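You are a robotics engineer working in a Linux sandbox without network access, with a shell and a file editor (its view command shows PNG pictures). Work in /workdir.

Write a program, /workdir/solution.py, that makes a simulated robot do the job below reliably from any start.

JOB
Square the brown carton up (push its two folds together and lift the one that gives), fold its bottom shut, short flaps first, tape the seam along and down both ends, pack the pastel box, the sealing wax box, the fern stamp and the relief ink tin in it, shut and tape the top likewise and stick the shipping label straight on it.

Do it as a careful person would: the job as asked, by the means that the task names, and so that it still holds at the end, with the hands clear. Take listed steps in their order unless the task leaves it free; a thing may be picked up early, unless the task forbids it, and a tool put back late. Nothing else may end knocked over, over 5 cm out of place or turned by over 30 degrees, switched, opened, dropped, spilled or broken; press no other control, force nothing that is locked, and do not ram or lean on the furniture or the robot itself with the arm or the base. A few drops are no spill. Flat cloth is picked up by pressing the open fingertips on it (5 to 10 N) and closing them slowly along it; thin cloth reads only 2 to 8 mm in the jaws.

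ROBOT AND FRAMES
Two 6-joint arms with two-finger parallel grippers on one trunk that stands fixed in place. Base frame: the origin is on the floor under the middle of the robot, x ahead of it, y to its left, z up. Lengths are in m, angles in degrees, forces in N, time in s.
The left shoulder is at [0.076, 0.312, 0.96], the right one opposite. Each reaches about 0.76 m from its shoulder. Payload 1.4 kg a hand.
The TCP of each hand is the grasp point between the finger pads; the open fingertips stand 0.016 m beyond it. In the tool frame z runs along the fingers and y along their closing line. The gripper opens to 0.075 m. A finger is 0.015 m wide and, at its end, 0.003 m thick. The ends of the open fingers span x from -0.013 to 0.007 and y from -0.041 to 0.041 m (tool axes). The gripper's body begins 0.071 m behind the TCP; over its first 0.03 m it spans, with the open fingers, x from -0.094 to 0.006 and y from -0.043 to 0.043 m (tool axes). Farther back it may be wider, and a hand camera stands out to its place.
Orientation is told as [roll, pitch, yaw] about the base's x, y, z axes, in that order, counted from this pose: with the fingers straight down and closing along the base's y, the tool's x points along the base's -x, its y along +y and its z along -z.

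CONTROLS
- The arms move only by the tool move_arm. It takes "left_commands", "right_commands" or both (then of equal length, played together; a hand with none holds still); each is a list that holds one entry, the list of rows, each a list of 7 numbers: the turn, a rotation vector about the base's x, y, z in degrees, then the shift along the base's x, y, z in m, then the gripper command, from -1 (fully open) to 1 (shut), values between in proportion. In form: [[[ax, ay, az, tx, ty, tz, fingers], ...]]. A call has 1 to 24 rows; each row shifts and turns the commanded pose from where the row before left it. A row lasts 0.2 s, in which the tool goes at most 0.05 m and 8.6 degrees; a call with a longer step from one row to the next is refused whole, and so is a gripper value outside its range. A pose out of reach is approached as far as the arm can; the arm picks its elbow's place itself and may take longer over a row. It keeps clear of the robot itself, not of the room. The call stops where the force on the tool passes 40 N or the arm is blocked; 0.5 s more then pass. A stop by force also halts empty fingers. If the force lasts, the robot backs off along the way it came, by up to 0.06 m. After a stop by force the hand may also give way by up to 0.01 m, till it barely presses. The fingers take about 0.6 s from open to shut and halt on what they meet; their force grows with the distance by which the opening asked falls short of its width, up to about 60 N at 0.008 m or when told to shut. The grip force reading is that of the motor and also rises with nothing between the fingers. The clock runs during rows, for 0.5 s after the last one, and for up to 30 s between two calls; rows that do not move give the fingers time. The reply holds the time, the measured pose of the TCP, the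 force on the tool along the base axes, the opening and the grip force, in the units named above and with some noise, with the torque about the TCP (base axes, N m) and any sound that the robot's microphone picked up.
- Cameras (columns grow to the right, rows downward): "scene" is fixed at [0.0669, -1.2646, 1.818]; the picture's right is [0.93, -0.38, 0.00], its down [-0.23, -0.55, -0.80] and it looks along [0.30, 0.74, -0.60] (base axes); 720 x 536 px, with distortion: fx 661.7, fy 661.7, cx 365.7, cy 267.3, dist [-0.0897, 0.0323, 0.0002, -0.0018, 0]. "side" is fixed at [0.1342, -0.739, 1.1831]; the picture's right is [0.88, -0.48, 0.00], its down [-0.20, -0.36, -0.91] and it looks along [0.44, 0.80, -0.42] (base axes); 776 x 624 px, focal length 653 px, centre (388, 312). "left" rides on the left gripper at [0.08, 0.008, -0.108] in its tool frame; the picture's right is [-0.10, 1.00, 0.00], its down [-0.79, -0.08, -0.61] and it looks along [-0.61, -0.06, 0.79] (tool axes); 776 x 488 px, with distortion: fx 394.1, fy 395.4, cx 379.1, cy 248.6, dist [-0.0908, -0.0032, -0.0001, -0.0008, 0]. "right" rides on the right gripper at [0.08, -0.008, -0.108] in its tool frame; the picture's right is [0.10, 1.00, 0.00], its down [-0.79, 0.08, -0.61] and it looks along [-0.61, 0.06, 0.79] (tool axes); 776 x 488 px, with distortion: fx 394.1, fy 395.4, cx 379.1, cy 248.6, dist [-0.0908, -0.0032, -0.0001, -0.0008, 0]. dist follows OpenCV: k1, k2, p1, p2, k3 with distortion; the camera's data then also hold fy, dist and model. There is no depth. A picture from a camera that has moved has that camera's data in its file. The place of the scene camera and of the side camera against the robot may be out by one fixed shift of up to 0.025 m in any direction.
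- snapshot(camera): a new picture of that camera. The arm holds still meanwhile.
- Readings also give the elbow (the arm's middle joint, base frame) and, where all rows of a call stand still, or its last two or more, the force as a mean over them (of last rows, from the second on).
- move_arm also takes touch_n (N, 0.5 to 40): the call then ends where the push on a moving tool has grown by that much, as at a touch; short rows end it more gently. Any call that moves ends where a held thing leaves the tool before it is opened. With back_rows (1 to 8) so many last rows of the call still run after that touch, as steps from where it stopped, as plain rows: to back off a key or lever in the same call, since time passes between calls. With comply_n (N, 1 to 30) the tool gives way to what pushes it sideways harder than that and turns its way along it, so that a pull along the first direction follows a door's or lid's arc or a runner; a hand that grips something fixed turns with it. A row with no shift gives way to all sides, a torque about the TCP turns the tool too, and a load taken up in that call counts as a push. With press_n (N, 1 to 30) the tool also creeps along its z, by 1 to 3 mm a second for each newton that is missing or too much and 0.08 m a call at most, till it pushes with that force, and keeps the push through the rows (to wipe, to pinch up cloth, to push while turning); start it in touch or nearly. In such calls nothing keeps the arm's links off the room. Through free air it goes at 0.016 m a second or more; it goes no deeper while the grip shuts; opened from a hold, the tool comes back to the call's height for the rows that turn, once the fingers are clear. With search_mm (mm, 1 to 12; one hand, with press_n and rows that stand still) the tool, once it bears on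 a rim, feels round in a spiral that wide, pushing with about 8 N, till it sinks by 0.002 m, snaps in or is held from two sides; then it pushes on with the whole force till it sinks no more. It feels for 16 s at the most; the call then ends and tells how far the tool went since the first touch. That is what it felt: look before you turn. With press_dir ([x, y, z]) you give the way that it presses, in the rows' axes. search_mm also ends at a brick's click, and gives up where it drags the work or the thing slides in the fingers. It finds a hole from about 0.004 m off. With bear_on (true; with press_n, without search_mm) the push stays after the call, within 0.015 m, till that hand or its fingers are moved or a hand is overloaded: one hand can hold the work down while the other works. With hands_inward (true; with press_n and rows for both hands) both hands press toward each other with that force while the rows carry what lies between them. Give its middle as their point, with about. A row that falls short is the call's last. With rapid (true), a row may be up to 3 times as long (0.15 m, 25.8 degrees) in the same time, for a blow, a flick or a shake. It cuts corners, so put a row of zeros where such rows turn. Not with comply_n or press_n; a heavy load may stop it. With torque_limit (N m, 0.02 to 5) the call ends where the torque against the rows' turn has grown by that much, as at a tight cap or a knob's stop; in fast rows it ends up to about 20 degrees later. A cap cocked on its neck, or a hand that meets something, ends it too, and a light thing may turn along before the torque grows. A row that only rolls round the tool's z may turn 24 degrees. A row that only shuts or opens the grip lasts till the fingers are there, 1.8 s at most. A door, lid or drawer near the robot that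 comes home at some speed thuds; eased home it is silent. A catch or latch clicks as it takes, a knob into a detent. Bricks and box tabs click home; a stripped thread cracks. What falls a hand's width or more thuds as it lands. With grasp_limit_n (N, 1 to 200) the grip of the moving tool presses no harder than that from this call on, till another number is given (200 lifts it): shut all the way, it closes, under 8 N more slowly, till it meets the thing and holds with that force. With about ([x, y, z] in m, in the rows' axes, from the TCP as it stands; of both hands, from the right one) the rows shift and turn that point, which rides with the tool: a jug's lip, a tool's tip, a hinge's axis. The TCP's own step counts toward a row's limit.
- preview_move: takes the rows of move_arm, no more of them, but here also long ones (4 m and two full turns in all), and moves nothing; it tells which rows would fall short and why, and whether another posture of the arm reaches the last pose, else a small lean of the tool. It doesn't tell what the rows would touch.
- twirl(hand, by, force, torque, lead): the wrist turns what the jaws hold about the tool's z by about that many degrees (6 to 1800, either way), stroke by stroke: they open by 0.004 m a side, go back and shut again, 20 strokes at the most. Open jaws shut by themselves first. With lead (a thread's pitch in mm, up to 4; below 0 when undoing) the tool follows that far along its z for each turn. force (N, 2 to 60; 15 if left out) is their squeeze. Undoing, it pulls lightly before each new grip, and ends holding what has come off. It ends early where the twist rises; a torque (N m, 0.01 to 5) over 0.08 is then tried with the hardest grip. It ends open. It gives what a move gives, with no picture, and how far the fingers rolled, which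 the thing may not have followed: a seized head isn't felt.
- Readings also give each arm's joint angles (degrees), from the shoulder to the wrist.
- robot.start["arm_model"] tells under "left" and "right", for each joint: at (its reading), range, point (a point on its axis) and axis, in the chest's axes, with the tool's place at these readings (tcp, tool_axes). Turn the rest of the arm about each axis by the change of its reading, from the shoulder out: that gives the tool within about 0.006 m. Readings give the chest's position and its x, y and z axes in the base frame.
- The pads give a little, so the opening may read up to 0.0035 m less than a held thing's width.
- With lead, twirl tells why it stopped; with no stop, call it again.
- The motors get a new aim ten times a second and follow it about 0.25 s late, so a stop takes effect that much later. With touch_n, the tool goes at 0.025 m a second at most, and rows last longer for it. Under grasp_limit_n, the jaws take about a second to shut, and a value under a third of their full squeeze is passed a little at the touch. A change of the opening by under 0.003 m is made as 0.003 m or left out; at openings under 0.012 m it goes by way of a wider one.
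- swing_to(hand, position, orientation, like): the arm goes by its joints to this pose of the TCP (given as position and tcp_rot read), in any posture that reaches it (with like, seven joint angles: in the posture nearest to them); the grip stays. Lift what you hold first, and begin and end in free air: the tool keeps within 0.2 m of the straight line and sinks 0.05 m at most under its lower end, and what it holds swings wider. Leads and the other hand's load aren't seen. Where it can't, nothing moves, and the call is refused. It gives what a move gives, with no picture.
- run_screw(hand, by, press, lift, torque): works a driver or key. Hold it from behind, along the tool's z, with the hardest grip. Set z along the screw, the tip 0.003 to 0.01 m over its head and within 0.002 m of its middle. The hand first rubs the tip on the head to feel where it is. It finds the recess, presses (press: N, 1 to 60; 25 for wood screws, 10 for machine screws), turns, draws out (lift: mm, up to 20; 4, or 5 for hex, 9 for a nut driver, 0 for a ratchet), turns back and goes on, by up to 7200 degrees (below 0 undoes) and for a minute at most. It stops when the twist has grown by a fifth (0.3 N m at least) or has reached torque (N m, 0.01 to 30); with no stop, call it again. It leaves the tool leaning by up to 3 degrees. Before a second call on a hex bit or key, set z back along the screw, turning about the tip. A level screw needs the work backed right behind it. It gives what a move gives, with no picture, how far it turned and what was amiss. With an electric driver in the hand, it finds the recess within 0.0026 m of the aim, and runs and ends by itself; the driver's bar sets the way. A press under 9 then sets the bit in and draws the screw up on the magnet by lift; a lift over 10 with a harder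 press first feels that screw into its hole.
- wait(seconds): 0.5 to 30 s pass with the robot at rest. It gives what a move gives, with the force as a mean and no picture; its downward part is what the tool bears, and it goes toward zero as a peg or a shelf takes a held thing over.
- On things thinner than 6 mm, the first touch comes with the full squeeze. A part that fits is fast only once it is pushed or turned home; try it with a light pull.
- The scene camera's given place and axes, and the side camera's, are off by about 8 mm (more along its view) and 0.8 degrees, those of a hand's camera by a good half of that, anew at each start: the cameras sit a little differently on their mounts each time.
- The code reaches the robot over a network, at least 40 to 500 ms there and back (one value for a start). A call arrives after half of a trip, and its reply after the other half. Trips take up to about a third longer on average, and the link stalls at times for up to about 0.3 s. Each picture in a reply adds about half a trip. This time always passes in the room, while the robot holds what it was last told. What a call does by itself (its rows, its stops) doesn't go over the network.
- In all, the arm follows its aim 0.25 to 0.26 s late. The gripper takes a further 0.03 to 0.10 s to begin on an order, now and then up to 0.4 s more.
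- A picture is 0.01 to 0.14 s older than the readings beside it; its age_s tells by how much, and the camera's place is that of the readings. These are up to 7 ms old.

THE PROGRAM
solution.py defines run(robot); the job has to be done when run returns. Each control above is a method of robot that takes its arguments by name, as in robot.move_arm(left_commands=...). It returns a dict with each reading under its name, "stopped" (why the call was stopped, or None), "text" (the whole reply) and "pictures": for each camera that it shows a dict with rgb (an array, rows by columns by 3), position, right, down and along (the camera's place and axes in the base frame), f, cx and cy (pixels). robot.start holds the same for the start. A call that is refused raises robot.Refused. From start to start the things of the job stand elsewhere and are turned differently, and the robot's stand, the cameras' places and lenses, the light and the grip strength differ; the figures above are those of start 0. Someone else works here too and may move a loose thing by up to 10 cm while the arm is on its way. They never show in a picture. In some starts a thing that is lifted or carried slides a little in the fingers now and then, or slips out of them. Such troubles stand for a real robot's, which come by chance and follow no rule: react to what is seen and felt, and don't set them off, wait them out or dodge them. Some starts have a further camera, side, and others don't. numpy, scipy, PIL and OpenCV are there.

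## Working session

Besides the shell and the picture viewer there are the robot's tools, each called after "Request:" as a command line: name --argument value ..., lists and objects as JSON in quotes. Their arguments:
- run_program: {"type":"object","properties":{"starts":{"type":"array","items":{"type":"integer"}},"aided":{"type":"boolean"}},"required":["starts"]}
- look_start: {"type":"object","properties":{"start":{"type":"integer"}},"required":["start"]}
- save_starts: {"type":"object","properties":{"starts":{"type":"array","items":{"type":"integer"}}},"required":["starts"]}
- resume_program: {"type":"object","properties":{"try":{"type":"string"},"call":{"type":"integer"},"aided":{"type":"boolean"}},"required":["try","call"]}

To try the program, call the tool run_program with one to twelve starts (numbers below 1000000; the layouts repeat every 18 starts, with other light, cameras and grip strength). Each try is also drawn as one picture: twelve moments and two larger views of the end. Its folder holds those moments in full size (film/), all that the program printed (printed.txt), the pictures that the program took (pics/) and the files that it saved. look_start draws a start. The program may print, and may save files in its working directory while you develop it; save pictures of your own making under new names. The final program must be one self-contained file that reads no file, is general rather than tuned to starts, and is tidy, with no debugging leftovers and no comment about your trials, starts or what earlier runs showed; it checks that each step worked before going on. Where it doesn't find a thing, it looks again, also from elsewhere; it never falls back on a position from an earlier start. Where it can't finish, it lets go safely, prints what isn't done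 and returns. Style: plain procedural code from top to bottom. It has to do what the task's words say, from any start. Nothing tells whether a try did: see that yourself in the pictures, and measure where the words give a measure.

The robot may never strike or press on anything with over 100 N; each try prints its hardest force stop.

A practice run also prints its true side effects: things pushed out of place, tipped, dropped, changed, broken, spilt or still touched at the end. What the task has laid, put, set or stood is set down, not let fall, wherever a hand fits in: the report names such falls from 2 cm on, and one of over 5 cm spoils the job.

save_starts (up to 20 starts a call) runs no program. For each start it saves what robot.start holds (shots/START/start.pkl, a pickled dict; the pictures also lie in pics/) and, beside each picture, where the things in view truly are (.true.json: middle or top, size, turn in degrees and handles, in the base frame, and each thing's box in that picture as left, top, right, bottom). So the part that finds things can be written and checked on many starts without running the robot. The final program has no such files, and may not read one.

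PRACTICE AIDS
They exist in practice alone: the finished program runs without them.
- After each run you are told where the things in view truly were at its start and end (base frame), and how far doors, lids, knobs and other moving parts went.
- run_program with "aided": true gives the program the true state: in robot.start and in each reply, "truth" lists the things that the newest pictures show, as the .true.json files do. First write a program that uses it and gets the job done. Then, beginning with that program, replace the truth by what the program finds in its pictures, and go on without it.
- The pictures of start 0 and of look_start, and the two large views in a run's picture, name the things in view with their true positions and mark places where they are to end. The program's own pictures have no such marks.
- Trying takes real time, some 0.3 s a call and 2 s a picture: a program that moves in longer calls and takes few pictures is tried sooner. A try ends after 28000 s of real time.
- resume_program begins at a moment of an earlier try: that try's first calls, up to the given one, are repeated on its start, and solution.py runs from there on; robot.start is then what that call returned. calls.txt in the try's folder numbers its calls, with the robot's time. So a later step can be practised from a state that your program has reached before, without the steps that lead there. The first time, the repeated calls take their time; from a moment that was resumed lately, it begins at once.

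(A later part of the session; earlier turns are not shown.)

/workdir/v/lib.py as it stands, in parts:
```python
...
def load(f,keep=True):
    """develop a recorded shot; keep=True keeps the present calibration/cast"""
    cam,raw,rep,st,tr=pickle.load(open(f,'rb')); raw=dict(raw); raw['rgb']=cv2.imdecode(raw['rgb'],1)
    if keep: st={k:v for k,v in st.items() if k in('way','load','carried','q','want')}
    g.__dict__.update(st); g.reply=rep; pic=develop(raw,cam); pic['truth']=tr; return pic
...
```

```bash
cd /workdir; cat dev/m4.py; echo -----; cat dev/m8.py; echo -----; cat dev/m9.py; echo ----; grep -n "def press" -A22 dev/m5.py; grep -n "def roll" -A16 dev/m5.py
```

```text
def gunlying():
    c=T('red tape gun'); gx=rv(Z*c['yaw'])@X; H=np.array(c['handles'][0]); log('gun',c)
    return H-0.06*gx,np.c_[gx,np.cross(Z,gx),Z]
NOLOAD=(0,np.zeros(3),np.array([0,0,0.014]))
ROLLER=np.array([0.295,-0.032,0]); HUB=np.array([0.19,0.025,0])
def grasp(o,M,al,flip,hx):
    Rg=axes(X*cosd(al)-Z*sind(al),y=flip*Y); pg=np.array([hx,0,-0.004]); p=o+M@pg; R=M@Rg
    go(right=(p+0.07*Z,R),grip={'right':-0.6},joint=True); settle('right',tol=0.003)
    go(right=(p,R),step=0.015); settle('right',tol=0.002)
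    go(grip={'right':1},n=5)
    g.m['gun']=(pg,Rg); g.load['right']=(4.5,Rg.T@([0.175,0.015,0]-pg),Rg.T@(ROLLER-pg))
def held(o,M): pg,Rg=g.m['gun']; return o+M@pg,M@Rg
def release():
    g.load['right']=NOLOAD; go(right=g.want['right'],n=3); go(grip={'right':-0.6},n=4); go(right=(g.want['right'][0]+0.08*Z,None),step=0.02)
def lookgun():
    go(right=([0.45,-0.43,0.86],rv(-35*Z)@rpy([0,-5,0])),grip={'right':-0.6},joint=True); snap('right'); log([t['name'] for t in g.r['truth']])
def takegun():
    lookgun()
    o,M=gunlying(); grasp(o,M,55,1,0.08)
    M1=rv(Z*52); o1=o+M@HUB-M1@HUB-0.07*X
    go(right=[held(o+0.02*Z,M),held(o1+0.02*Z,M1),held(o1,M1)],step=0.015,turn=5); release(); lookgun()
    o,M=gunlying(); grasp(o,M,70,-1,0.10)
    go(right=held(o+0.12*Z,M),step=0.02)
def gunpose(P,a,phi,F=(0,0,0)):
    gx=a*cosd(phi)-Z*sind(phi); gy=-a*sind(phi)-Z*cosd(phi); M=np.c_[gx,gy,np.cross(gx,gy)]
    return (*held(P-M@ROLLER,M),np.array(F,float))
def hold(s,x,F=0,up=0):
    c,a,f,th=upright(); R=rv(Z*(30 if s>0 else 0))@axes(-Z*cosd(52)-s*a*sind(52),x=s*a-Z*5); return c+(0.0525+up)*Z+x*a-R@[0.007,0,0.016],R,-F*Z
def rol():
    c,a,f,th=upright(); p,R=meas('right'); d=p+R@g.load['right'][2]-c; log('      roller',ints(1000*np.array([d@a,d@f,d[2]])),'F',ints(np.array([a,f,Z])@force('right')),[t for t in g.r.get('truth',[]) if 'tape' in t['name'] and 'gun' not in t['name']]); angles()
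def trueroller():
    t=[t for t in g.r.get('truth',[]) if t['name']=='red tape gun']
    if not t or 'handles' not in t[0]: return None
    c,a,f,th=upright(); H=np.array(t[0]['handles'][0]); d=unit(np.array(t[0]['centre'])-H); n=unit(np.cross(d,np.cross(-f,d)))
    gx=rv(-n*10.5)@d; P=H+0.235*gx-0.032*np.cross(n,gx)-c
    return ints(1000*np.array([P@a,P@f,P[2]])),round(np.degrees(np.arctan2(-gx[2],gx@a)))
def rol():
    c,a,f,th=upright(); p,R=meas('right'); d=p+R@g.load['right'][2]-c; log('      roller',ints(1000*np.array([d@a,d@f,d[2]])),trueroller(),'F',ints(np.array([a,f,Z])@force('right')),[t for t in g.r.get('truth',[]) if 'tape' in t['name'] and 'gun' not in t['name']] or ''); angles()
def rollerat():
    p,R=meas('right'); return p+R@g.load['right'][2]
def roll(P,a,phi,n=0*Z,N=0,step=0.006,**kw):
    b=g.m.setdefault('bias',np.zeros(3)); go(right=gunpose(P+b,a,phi,N*n),step=step,**kw)
    e=P-rollerat(); e-=n*(e@n); g.m['bias']=b+0.6*e; rol()
def corner(x,y,F=0,up=0):
    c,a,f,th=upright(); R=leaning(np.degrees(np.arctan2(f[1],f[0]))-50,55,0); return c+(0.0525+up)*Z+x*a+y*f-R@[0.007,0,0.016],R,-F*Z
-----
def clamp(s,P,psi,lean,F=0,gap=0,tilt=33):
    """the pad of the open hand's outer finger on an end wall; P: middle between the two hands"""
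    a=rv(Z*psi)@Y; r=np.cross(a,Z)*sind(lean)-Z*cosd(lean); R=axes(r*cosd(tilt)-s*a*sind(tilt),y=a)
    return P+s*(0.1085+gap)*a-R@[0,s*0.0375,0.016],R,-s*F*a
def topple(c1,psi1,dry=False,lean0=70,lean1=26):
    c,a,f,th=upright(); psi0=azimuth(f); q=np.array([-0.05,0,0.028]); foot=np.array([0.0718,0,-0.122])
    end=c1+rv(Z*psi1)@rv(Y*90)@foot; end[2]=0.72
    def station(k,gam,lift,lean):
        psi=psi0+(psi1-psi0)*k; start=c+rv(Z*psi0)@foot; edge=start+(end-start)*k+lift*Z
        return edge+rv(Z*psi)@rv(Y*gam)@(q-foot),psi,lean0+(lean1-lean0)*lean
    S=[station(*k) for k in ((0,0,0,0),(0.05,15,0.004,0.15),(0.3,35,0.012,0.4),(0.65,50,0.012,0.7),(1,60,0.01,0.9),(1,65,-0.002,1),(1,78,-0.002,1),(1,90,0,1))]
    if dry: return [[round(margin(ik(h,*clamp(s,*st)[:2]))) for st in S] for h,s in SIDE.items()],S
    shift=np.zeros(3)
    def at(st,F=0,gap=0,up=0): return both(lambda s:clamp(s,st[0]+up*Z+shift,*st[1:],F,gap))
    travel(**at(S[0],0,0.025,0.03),grip=grips(0.075)); go(**at(S[0],0,0.012)); settle('left','right',tol=0.003); angles()
    go(**at(S[0],2),step=0.004,n=4); go(**at(S[0],5),n=4); angles()
    for u,v in zip(S,S[1:]):
        go(**at(v,5),step=0.012,turn=4); angles()
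    go(**at(v,5,0,-0.004),n=2); go(**at(v),n=4); angles(); go(**at(v,0,0.015,0.01)); go(**at(v,0,0.03,0.05)); angles()
GOODS={'pastel box':(0.085,0.048,0.022),'sealing wax box':(0.075,0.036,0.02),'fern stamp':(0.056,0.044,0.024),'relief ink tin':(0.05,0.05,0.035)}
BASE={'left':np.array([0.06,0.3,0]),'right':np.array([0.06,-0.3,0])}
def thing(name):
    t=T(name); return np.array([*t['centre'][:2],0.72]),t['yaw']+90*(t['size'][1]>t['size'][0])
def gripping(P,az,lean,tilt=0,off=0,high=0.006):
    R=leaning(az,lean,0)@rv(X*tilt); return P-off*(rv(Z*az)@X)+(high+0.016*cosd(lean)+0.007*sind(lean)+0.025*abs(sind(tilt)))*Z,R
def pick(h,name,like=0,off=0,high=0.006):
    P,yaw=thing(name); size=GOODS[name]; C=[]
    for az,lean,tilt in itertools.product(range(0,360,15 if 'tin' in name else 180),range(0,51,5),(0,-6,6,-12,12)):
        p,R=gripping(P,yaw+az,lean,tilt,off,high); q=ik(h,p,R); m=min(margin(q),margin(ik(h,p+0.05*Z,R)))
        C.append((round(min(m,8)*5-abs(lean-like)*0.5-abs(tilt)-abs(q[5])*0.03),az,lean,tilt))
    _,az,lean,tilt=max(C); p,R=gripping(P,yaw+az,lean,tilt,off,high); log('  pick',name,max(C))
    travel(**{h:(p+0.05*Z,R)},grip={h:-1}); settle(h,tol=0.003)
    go(**{h:(p,R)},step=0.015); go(grip={h:1},n=1,grasp_limit_n=15); log('  width',g.r[h+'_grip_width'],size[1])
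    go(**{h:(p+0.05*Z,R)},step=0.02); return lean,tilt,g.r[h+'_grip_width']
def letgo(h,w): go(grip={h:max(-1,1-(w+0.012)/0.0375)},n=3)
def shift(h,name,P):
    lean,tilt,w=pick(h,name); p,R=gripping(P,azimuth(P-BASE[h]),lean,tilt)
    go(**{h:(p+0.05*Z,R)},joint=True); go(**{h:(p-0.001*Z,R)},step=0.015); letgo(h,w); go(**{h:(p+0.06*Z,R)},step=0.03)
def pack(name,x):
    L,W,H=GOODS[name]; tin='tin' in name; off=0 if tin else L/2-0.017
    lean,tilt,w=pick('left',name,0 if tin else 20,off,H-0.012); c,a,f,th=upright(); k=azimuth(f); P=c+x*a-(0.029 if tin else 0.035)*f; P[2]=0
    def at(z,lean): return P+z*Z,rv(f*x*130)@leaning(k,lean,0)
    def easy(z): return next((at(z,l) for l in range(0,40,2) if margin(ik('left',*at(z,l)))>6))
    log('  margins',[round(margin(ik('left',*at(u,0)))) for u in (0.95,0.9,0.85,0.8,0.78)])
    travel(left=easy(0.955)); settle('left',tol=0.003); angles()
    go(left=[easy(z) for z in (0.92,0.88,0.84,0.80)],step=0.02); angles(); go(left=easy(0.788 if tin else 0.781),step=0.008); angles(); log(T(name)['centre'],T(name)['tilt'])
    letgo('left',w); log(T(name)['centre'],T(name)['tilt'])
    go(left=[easy(z) for z in (0.84,0.88,0.92)],step=0.03); angles()
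-----
def label():
    t=T('shipping label'); P=np.array(t['centre']); az=t['yaw']+90; d=rv(Z*az)@X; c,a,f,th=upright(); k=azimuth(-a); E=P-0.027*d
    spot=c+0.0535*Z-0.036*f+0.027*a
    def at(Q,az,lean,roll): R=leaning(az,lean,roll); return tip(Q,R),R
    C=[(min(20,*[margin(ik('left',*p)) for p in (at(E,az,l,r),at(E-0.07*d,az,l,r),at(spot,k,62,r))])+l*0.3,l,r) for l in (55,62,70) for r in (90,-90)]
    _,lean,r=max(C); log(max(C))
    travel(left=at(E-0.045*d+0.02*Z,az,lean,r),grip={'left':0.1}); go(left=at(E-0.03*d,az,lean,r)); settle('left',tol=0.002); snap('left')
    go(left=at(E,az,lean,r),step=0.01); settle('left',tol=0.002); go(grip={'left':1},n=4); snap('left'); log(T('shipping label'))
    for fw,up in ((0.004,0.012),(0.016,0.028),(0.03,0.045),(0.045,0.062),(0.055,0.08),(0.055,0.10)):
        go(left=at(E+fw*d+up*Z,az,lean,r),step=0.005); log(T('shipping label'))
    snap('left')
    go(left=at(E-0.06*d+0.11*Z,az,lean,r)); travel(left=at(spot+0.06*Z,k,58,r)); settle('left',tol=0.002); snap('left','side'); log(T('shipping label'))
    for up in (0.035,0.02,0.012):
        go(left=at(spot+up*Z,k,58,r),step=0.006); log(T('shipping label'))
    go(grip={'left':0.75},n=4); log(T('shipping label'))
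    go(left=at(spot+0.012*Z+0.03*a,k,58,r),step=0.006); log(T('shipping label')); angles()
    go(left=at(spot+0.07*Z+0.03*a,k,58,r)); log(T('shipping label'))
    L=lambda x,F,up=0:press(c,a,x,-0.036,k,15,-F*Z,up)
    travel(left=L(-0.035,0,0.03),grip={'left':0.1}); go(left=L(-0.035,3),n=4); go(left=L(0.035,3),step=0.008); go(left=L(0.035,0,0.04)); angles(); log(T('shipping label')); snap('left','side')
def gunback():
    o,M=gunlying(); grasp(o,M,65,1,0.09); M1=rv(Z*7); o1=np.array([0.496,-0.437,0.749])-0.06*M1[:,0]
    go(right=[held(o+0.02*Z,M),held(o1+0.02*Z,M1),held(o1,M1)],step=0.015,turn=5); release()
----
2:def press(c,a,x,y,az,lean,F=0*Z,up=0):
3-    R=leaning(az,lean,0); return c+(0.0525+up)*Z+x*a+y*np.cross(a,Z)-R@[0.007,0,0.016],R,np.array(F,float)
4-def longfold():
5-    c,a,f,th=upright(); lean=52; off=0.014
6-    def pose(s,an): return rv(-s*a*np.interp(an,(0,50,90),(8,20,12) if s>0 else (-28,-5,0)))@axes(-Z*cosd(lean)-s*a*sind(lean),x=s*a-Z*5)
7-    swing(lambda s:c+0.0507*Z-s*0.0718*f+s*off*a,lambda s,an:-s*f,pose,lambda an:np.interp(an,(10,40,60),(0.045,0.032,0.02)),86,0.054,lambda s,an:s*a*0.2*cosd(an))
8-    c,a,f,th=upright(); k=azimuth(f); L=lambda x,F=0,up=0:press(c,a,x,0,k-60,52,-F*Z,up); R=lambda x,F=0,up=0:press(c,a,x,0,k+90,52,-F*Z,up)
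9-    go(left=L(off,6),right=R(-off,6),n=4,grip=grips(0.044)); angles()
10-    go(left=[L(off,0,0.015),L(0.04,0,0.015),L(0.04,8)],right=[R(-off,10)]*3,n=2); angles()
11-    go(right=[R(-off,0,0.01),R(-0.1,0,0.1)],n=2); angles()
12-def pivot(goal):
13-    c,a,f,th=upright(); k=azimuth(f); P=c+0.04*a; az0=azimuth(g.want['left'][1][:,2]); arm=-0.125*a-0.0735*f-0.015*Z
14-    def R(d,F=0,gap=0,up=0):
15-        T=rv(Z*d); M=leaning(k+30+0.3*d,62,0); return P+T@(arm-gap*f)+up*Z-M@[0,0,0.016],M,F*T@f
16-    def L(d,F): return press(P,a,0,0,az0+0.4*d,52,-8*Z-F*rv(Z*d)@f)
17-    travel(right=R(0,0,0.025),grip={"right":1}); go(right=R(0,2),step=0.008); angles()
18-    F=3
19-    for i in range(12):
20-        p,M=meas('right'); d=azimuth(p+M@[0,0,0.016]-P)-azimuth(arm); d=(d+180)%360-180; log('      turned',round(d))
21-        if d>goal-k-3: break
22-        e=min(d+12,goal-k); F=np.clip(force('right')@rv(Z*d)@f,3,7)
23-        go(right=[R((d+e)/2,F),R(e,F)],left=[L((d+e)/2,0.4*F),L(e,0.4*F)],step=0.006); angles()
24-    go(right=R(d,0,0.02),left=L(d,0),n=3); go(right=R(d,0,0.04,0.15)); angles()
60:def roll(P,a,phi,n=0*Z,N=0,step=0.006,n_=1,**kw):
61-    b=g.m.setdefault('bias',np.zeros(3)); go(right=gunpose(P+b,a,phi,N*n),step=step,n=n_,turn=5,**kw)
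62-    e=P-rollerat(); e-=n*(e@n); g.m['bias']=b+0.6*e; rol()
63-def angles():
64-    o,R,th=state(); a=unit(R[:,0]*[1,1,0]); a*=np.sign(a[1])
65-    log('     ',f'th={th:.0f}' if abs(th-90)>1.5 else '',' '.join(f'{k}={a:.0f}' for k,a in sorted(g.fl.items()) if min(abs(a),abs(a-90))>2.5),'c',ints(1000*(o+R@[0.07*cosd(th),0,0.07*sind(th)])),f'psi={azimuth(a)-90:.0f}',f'up={100*R[2,1]:.0f}' if abs(R[2,1])<0.998 else '')
```

```bash
cd /workdir; grep -n "def upright" -A8 dev/*.py | head -30; grep -n "def box()" -A8 dev/*.py | head -20; grep -n "def carton()" -A6 dev/lib1.py dev/m1.py dev/m2.py| head -20; grep -n "^def tip(" -A3 dev/lib1.py dev/m1.py; cat v/lib.py; cat v/lay.py; cat dev/lg; cat v/mock.py; ls runs | tail -20; nproc
```

```text
dev/m2.py:59:def upright():
dev/m2.py-60-    c,R,th=box(); up=R[:,1]*np.sign(R[2,1]); a=unit(-R[:,0]*[1,1,0]); a=a*np.sign(a[1])
dev/m2.py-61-    return c,a,np.cross(a,Z),th
dev/m2.py-62-def fit(h,f,cands,obst,w=0,need=0.012):
dev/m2.py-63-    """f(*cand) -> list of poses; best candidate by reach and clearance"""
dev/m2.py-64-    H=hull(w); H=H[H[:,2]<-0.015]; out=[]
dev/m2.py-65-    for c in cands:
dev/m2.py-66-        ps=f(*c); m=min(margin(ik(h,*p[:2])) for p in ps)
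dev/m2.py-67-        if m<0: out.append((m-100,m,0,c)); continue
dev/m1.py:3:def box():
dev/m1.py-4-    o,R,th=state(); return o+R@[0.07*cosd(th),0,0.07*sind(th)],R,th
dev/m1.py-5-def square():
dev/m1.py-6-    A,B,u,v=carton()
dev/m1.py-7-    RR=axes(-Z*cosd(30)-u*sind(30)+0.1*v,y=-u)
dev/m1.py-8-    RL=axes(-Z*cosd(20)+v*sind(20)+0.15*u,y=v)
dev/m1.py-9-    E=A+0.105*u-0.121*v
dev/m1.py-10-    pl=tip(E-0.015*v,RL); pr=tip(B+0.16*u-0.09*v,RR)
dev/m1.py-11-    go(left=[(pl+0.14*Z,RL),(pl+0.025*Z,RL)],right=[(pr+0.14*Z,RR),(pr+0.025*Z,RR)],grip={'left':1,'right':1})
--
dev/m2.py:32:def box():
dev/m2.py-33-    o,R,th=state(); return o+R@[0.07*cosd(th),0,0.07*sind(th)],R,th
dev/m2.py-34-def both(f): return dict(left=f(1),right=f(-1))
dev/m2.py-35-def standup(c1,psi1):
dev/m2.py-36-    o,R,th=state(); c=box()[0]; u=unit(R[:,0]*[1,1,0]); psi0=np.degrees(np.arctan2(u[0],-u[1]))
dev/m2.py-37-    def at(k,lift=0,back=0):
dev/m2.py-38-        u=rv(Z*(psi0+(psi1-psi0)*min(1,1.5*k)))@-Y; R=rv(-u*90*k)@np.c_[u,np.cross(Z,u),Z]
dev/m2.py-39-        m=c+(c1-c)*k; m[2]=0.72+0.122*sind(90*k)+0.0735*cosd(90*k)+lift
dev/m2.py-40-        slack=s0*max(0,1-k*4)-s1*max(0,k*4-3); Rt=rv(-X*slack)@axes(Y*cosd(a)+X*sind(a),y=Z)
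dev/lib1.py:171:def carton():
dev/lib1.py-172-    o,R,th=state(); u=unit(R[:,0]*[1,1,0]); o[2]=0.72
dev/lib1.py-173-    return o-0.105*u,o+0.105*u,u,np.cross(Z,u)
dev/lib1.py-174-def hull(w=0,dense=False):
dev/lib1.py-175-    P=[]; zs=(-0.068,-0.055,-0.04,-0.02,0.016)
dev/lib1.py-176-    for z in (np.arange(0.016,-0.06,-0.003) if dense else (0.016,0.008,0,-0.01,-0.02,-0.03,-0.04,-0.048,-0.055,-0.068)):
dev/lib1.py-177-        x0=np.interp(z,zs,(-0.094,-0.094,-0.065,-0.038,-0.008)); t=np.interp(z,zs,(0.027,0.027,0.02,0.011,0.003))
dev/lib1.py:144:def tip(p,R): return np.array(p)-0.016*R[:,2]
dev/lib1.py-145-def look(eye,target,off=24,roll=0):
dev/lib1.py-146-    d=unit(np.array(target,float)-eye); y=unit(np.cross(Z,d)); y=rv(d*roll)@y; z=rv(y*off)@d; R=axes(z,y=y)
dev/lib1.py-147-    return np.array(eye)-R@[0.08,0,-0.108],R
import sys,pickle,glob,json,time,os
sys.path.insert(0,'/workdir/dev')
from truth import truth
from sheet import sheet
for f in sorted(glob.glob('/workdir/p/[1-8]*.py')): exec(compile(open(f).read(),f,'exec'))
np.set_printoptions(precision=3,suppress=True,linewidth=170)
def start(s):
    class R_: start=pickle.load(open(f'/workdir/shots/{s}/start.pkl','rb'))
    begin(R_); return R_.start
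def bgr(L): return np.clip(np.exp(L)-10,0,255).astype(np.uint8)[...,::-1].copy()
def dots(im,uv,col,r=1):
    for p in np.reshape(uv,(-1,2)): cv2.circle(im,tuple(int(round(x*8)) for x in np.clip(p,-999,3000)),int(8*r),col,-1,cv2.LINE_AA,3)
    return im
def load(f,keep=True):
    """develop a recorded shot; keep=True keeps the present calibration/cast"""
    cam,raw,rep,st,tr=pickle.load(open(f,'rb')); raw=dict(raw); raw['rgb']=cv2.imdecode(raw['rgb'],1)
    if keep: st={k:v for k,v in st.items() if k in('way','load','carried','q','want')}
    g.__dict__.update(st); g.reply=rep; pic=develop(raw,cam); pic['truth']=tr; return pic
def shots(run): return sorted(glob.glob(f'/workdir/runs/{run}/shot*.pkl'))
def overlay(pic,solids,col=(0,255,0),im=None):
    im=bgr(pic['log']) if im is None else im; return dots(im,pixel(pic,outline(solids,pic['pose'][0])[0]),col)
def tile(ims,name,cols=3,w=520):
    ims=[cv2.resize(i,(w,int(w*0.66)),interpolation=cv2.INTER_AREA) for i in ims]
    while len(ims)%cols: ims.append(ims[0]*0)
    cv2.imwrite(f'/workdir/view/{name}.jpg',np.vstack([np.hstack(ims[i:i+cols]) for i in range(0,len(ims),cols)]),[1,85])
def run_data(run):
    start(0); g.arm,g.scene_error,g.carton,g.cast,g.table=pickle.load(open(f'/workdir/runs/{run}/cal.pkl','rb')); pics=[load(f) for f in shots(run)]
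    tr={}
    for p in pics[::-1]: tr.update(p['truth'])
    return pics,tr
exec(open('/workdir/v/lib.py').read())
D=SimpleNamespace()
def layout(s):
    """world as in the truth; table, board and gun from the (uncalibrated) scene picture"""
    st=start(s); f=f'/tmp/lay{s}.pkl'; t=truth(s)
    if not os.path.exists(f):
        pics=[develop(st['pictures']['scene'],'scene')]; g.table=find_table(pics); fl=find_flat_carton(pics)
        c=t['brown carton']; sp=np.r_[(np.array(c['centre'])+0.07*about(Z,c['yaw'])[:,0])[:2],c['yaw']+90]; off=(sp-fl)*[1,1,0]
        g.table=beside(g.table,0,within(g.table,origin(fl))[1]); pics[0]['hand']='x'; g.board=find_board(pics); gun=find_gun(pics,beside(g.table,0.24,-0.28,10),(0.26,0.22))
        pickle.dump((g.table+off,g.board+off,sp,None if gun is None else gun+off,off),open(f,'wb'))
    g.table,g.board,sp,g.gun,off=pickle.load(open(f,'rb')); g.home=g.gun
    g.carton={"spot":sp,"lying":True,"square":2,"foot":0,"flaps":np.zeros(4)}
    sp=lambda n:np.r_[t[n]['centre'][:2],t[n]['yaw']+90*(t[n]['size'][1]>t[n]['size'][0])]
    g.goods={n:sp(n) for n in GOODS}; g.feeder=sp('shipping label'); g.feeder[2]=wrap(g.feeder[2],180); return off
if __name__=='__main__':
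  for s in range(18):
    off=layout(s); print(s,g.table.round(2),'board',within(g.table,origin(g.board))[0].round(2),'gun',None if g.gun is None else g.gun.round(2),end=' ')
    for n in GOODS:
        r=[(sc.max(),G[sc.argmax()]) for G,sc in (grips(h,n,g.goods[n]) for h in SIDE)]; k=0 if r[0][0]>0 else int(r[1][0]>r[0][0])
        print('|','ok' if is_ready(n) else f"{'LR'[k]}{r[k][0]:.0f} {r[k][1][1]:.0f},{r[k][1][2]:.0f}",end=' ')
    print()
#!/bin/bash
# dev/lg RUN_START [from-pattern] [width]
f=$(ls -d /workdir/runs/*$1 | tail -1)/log.txt
if [ -n "$2" ]; then awk -v p="$2" '$0~p{f=1} f' $f; else cat $f; fi | grep -v "   shot" | cut -c1-${3:-190}
import sys,os,pickle,numpy as np,importlib.util
sys.path.insert(0,'/workdir/dev'); from truth import truth
for s in map(int,sys.argv[1:]):
    d=f'/tmp/mock_start{s}'; os.makedirs(d,exist_ok=True); os.chdir(d)
    spec=importlib.util.spec_from_file_location('sol','/workdir/solution.py'); S=importlib.util.module_from_spec(spec); spec.loader.exec_module(S)
    class Robot:
        class Refused(Exception): pass
        def __init__(o): o.start=pickle.load(open(f'/workdir/shots/{s}/start.pkl','rb')); o.r=dict(o.start); o.r['text']=''
        def move_arm(o,**k):
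            for h in ('left','right'):
                if h+'_commands' in k:
                    p,R=S.pose_of(h,S.g.q[h]); p,R=S.forward(h,S.g.q[h])[:2]; o.r[h+'_position']=p; o.r[h+'_tcp_rot']=S.Rotation.from_matrix(R@S.DOWN).as_euler('xyz',degrees=True); o.r['t']+=0.2*len(k[h+'_commands'][0])+0.7
            return dict(o.r)
        def snapshot(o,camera): return dict(pictures=o.r['pictures'],text='x')
        def wait(o,seconds): return dict(o.r)
    S.run(Robot()); print(s,''.join(l for l in open('log.txt') if any(k in l for k in ('lack','FAIL','real'))),S.g.reply['t'])
053_start0
054_start0
055_start0
056_start0
057_start0
058_start0
059_start0
060_start0
061_start0
062_start0
063_start0
064_start0
066_start18
066_start26
066_start27
066_start31
067_start12
067_start17
067_start2
067_start8
2
```

View /workdir/view/layouts.jpg

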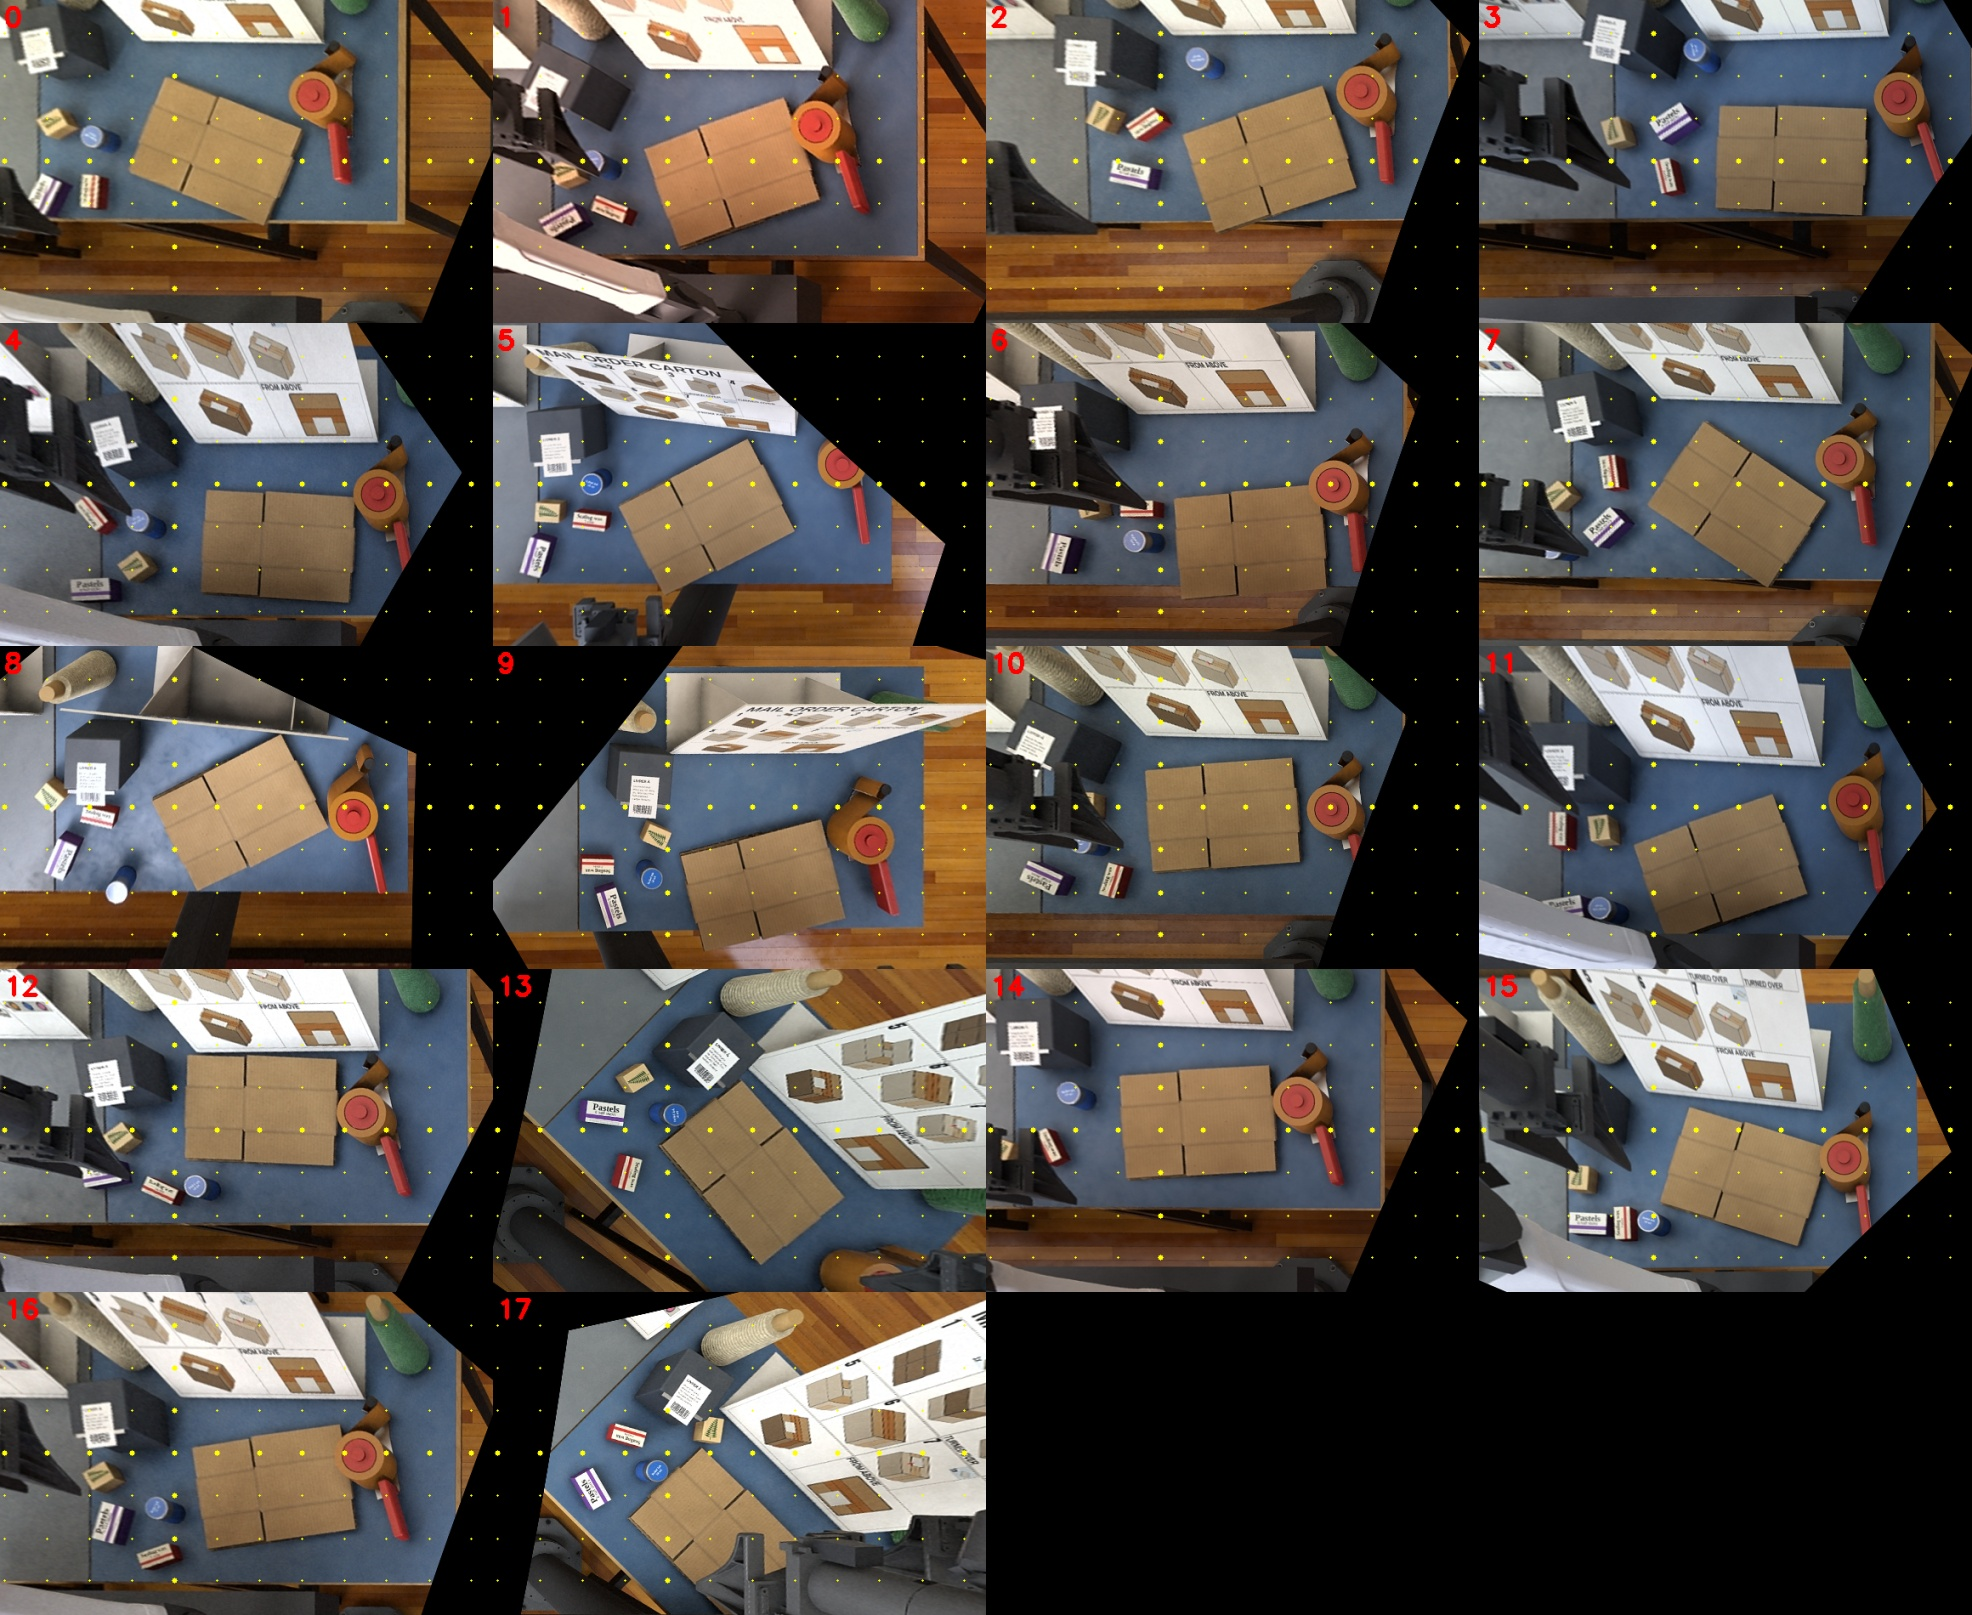

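```bash
cd /workdir; ls runs/059_start0 runs/060_start0 | head -30; cat runs/059_start0/printed.txt | head; grep -n "pick\|width\|^\[" runs/059_start0/log.txt | cut -c1-150 | head -30; cat dev/truth.py; python3 - <<'E'
import json
t=json.load(open('/workdir/shots/0/pics/000_scene.true.json'))
for x in (t if isinstance(t,list) else t.get('things',t)): print(x)
E
```

```text
runs/059_start0:
calls.txt
film
film.png
hist.pkl
log.txt
pics
printed.txt
solution.py

runs/060_start0:
calls.txt
film
film.png
hist.pkl
log.txt
pics
printed.txt
solution.py
2:  pick pastel box (39, 0, 20, 0)
7:  width 0.0477 0.048
17:[0.408, 0.038, 0.755] 21
19:[0.404, 0.038, 0.735] 0
22:  pick sealing wax box (40, 0, 20, 0)
27:  width 0.0356 0.036
37:[0.405, -0.023, 0.759] 20
39:[0.401, -0.023, 0.737] 0
42:  pick fern stamp (38, 0, 20, 0)
49:  width 0.0438 0.044
61:[0.393, 0.098, 0.763] 23
63:[0.386, 0.102, 0.739] 0
66:  pick relief ink tin (40, 45, 0, 0)
71:  width 0.0488 0.05
84:[0.392, 0.045, 0.764] 2
86:[0.392, 0.045, 0.763] 0
import json,glob
def truth(s):
    T={}
    for f in glob.glob(f'/workdir/shots/{s}/**/*.true.json',recursive=True):
        d=json.load(open(f))
        for t in (d if isinstance(d,list) else d.get('things',d)): T[t['name']]=t
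    return T
{'name': 'brown carton', 'centre': [0.54, -0.063, 0.722], 'size': [0.21, 0.101, 0.004], 'yaw': -111.0, 'tilt': 0, 'foot_top_z': [0.72, 0.723]}
{'name': 'pastel box', 'centre': [0.405, 0.252, 0.731], 'size': [0.085, 0.048, 0.022], 'yaw': -26.0, 'tilt': 0, 'foot_top_z': [0.72, 0.742], 'box': [260, 236, 292, 253]}
{'name': 'brown carton inside', 'top': [0.498, -0.047, 0.793], 'size': [0.198, 0.128], 'yaw': -111.0}
{'name': 'sealing wax box', 'centre': [0.414, 0.148, 0.73], 'size': [0.075, 0.036, 0.02], 'yaw': -4.0, 'tilt': 0, 'foot_top_z': [0.72, 0.74], 'box': [274, 255, 305, 272]}
{'name': 'fern stamp', 'centre': [0.572, 0.229, 0.732], 'size': [0.044, 0.056, 0.024], 'yaw': -149.0, 'tilt': 0, 'foot_top_z': [0.72, 0.744], 'box': [322, 227, 345, 245]}
{'name': 'relief ink tin', 'centre': [0.535, 0.124, 0.737], 'size': [0.05, 0.05, 0.035], 'yaw': 62.0, 'tilt': 0, 'foot_top_z': [0.72, 0.755], 'box': [324, 247, 343, 267]}
{'name': 'shipping label', 'centre': [0.703, 0.185, 0.795], 'size': [0.06, 0.09, 0.0], 'yaw': -78.0, 'tilt': 0, 'foot_top_z': [0.794, 0.796], 'box': [363, 206, 400, 226]}
{'name': 'brown carton back bottom flap', 'centre': [0.409, -0.163, 0.731], 'handles': [[0.371, -0.185, 0.731]], 'moves': 'turns', 'axis': [-0.36, -0.93, 0.0], 'pivot': [0.442, -0.176, 0.731], 'now': 0.0, 'shut_open': [90.0, 0.0], 'box': [307, 308, 340, 367]}
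{'name': 'brown carton front bottom flap', 'centre': [0.459, -0.032, 0.722], 'handles': [[0.446, 0.009, 0.722]], 'moves': 'turns', 'axis': [0.36, 0.93, 0.0], 'pivot': [0.493, -0.045, 0.722], 'now': 0.0, 'shut_open': [90.0, 0.0], 'box': [312, 277, 339, 308]}
{'name': 'brown carton right bottom flap', 'centre': [0.4, -0.197, 0.724], 'handles': [[0.383, -0.166, 0.723]], 'moves': 'turns', 'axis': [0.36, 0.93, -0.03], 'pivot': [0.433, -0.21, 0.724], 'now': -0.0, 'shut_open': [90.0, 0.0], 'box': [309, 367, 338, 368]}
{'name': 'brown carton left bottom flap', 'centre': [0.476, -0.001, 0.728], 'handles': [[0.442, -0.012, 0.729]], 'moves': 'turns', 'axis': [-0.36, -0.93, 0.03], 'pivot': [0.509, -0.014, 0.728], 'now': 0.0, 'shut_open': [90.0, 0.0], 'box': [313, 276, 343, 307]}
{'name': 'brown carton back wall', 'centre': [0.489, -0.194, 0.731], 'moves': 'turns', 'axis': [-0.93, 0.36, 0.0], 'pivot': [0.452, -0.292, 0.729], 'now': 178.0, 'shut_open': [90.0, 0.0], 'box': [338, 306, 383, 368]}
{'name': 'brown carton right wall', 'centre': [0.477, -0.227, 0.724], 'moves': 'turns', 'axis': [-0.93, 0.36, 0.0], 'pivot': [0.502, -0.161, 0.723], 'now': 2.0, 'shut_open': [90.0, 0.0], 'box': [340, 368, 381, 369]}
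{'name': 'brown carton left wall', 'centre': [0.553, -0.031, 0.728], 'moves': 'turns', 'axis': [-0.93, 0.36, 0.0], 'pivot': [0.527, -0.096, 0.729], 'now': 2.0, 'shut_open': [90.0, 0.0], 'box': [341, 274, 378, 307]}
{'name': 'brown carton back top flap', 'centre': [0.57, -0.225, 0.731], 'handles': [[0.595, -0.235, 0.731]], 'moves': 'turns', 'axis': [0.36, 0.93, 0.0], 'pivot': [0.537, -0.212, 0.731], 'now': 0.0, 'shut_open': [90.0, 0.0], 'box': [380, 307, 414, 366]}
{'name': 'brown carton right top flap', 'centre': [0.554, -0.256, 0.724], 'handles': [[0.579, -0.266, 0.724]], 'moves': 'turns', 'axis': [-0.36, -0.93, 0.03], 'pivot': [0.52, -0.244, 0.724], 'now': -0.0, 'shut_open': [90.0, 0.0], 'box': [383, 366, 411, 368]}
```

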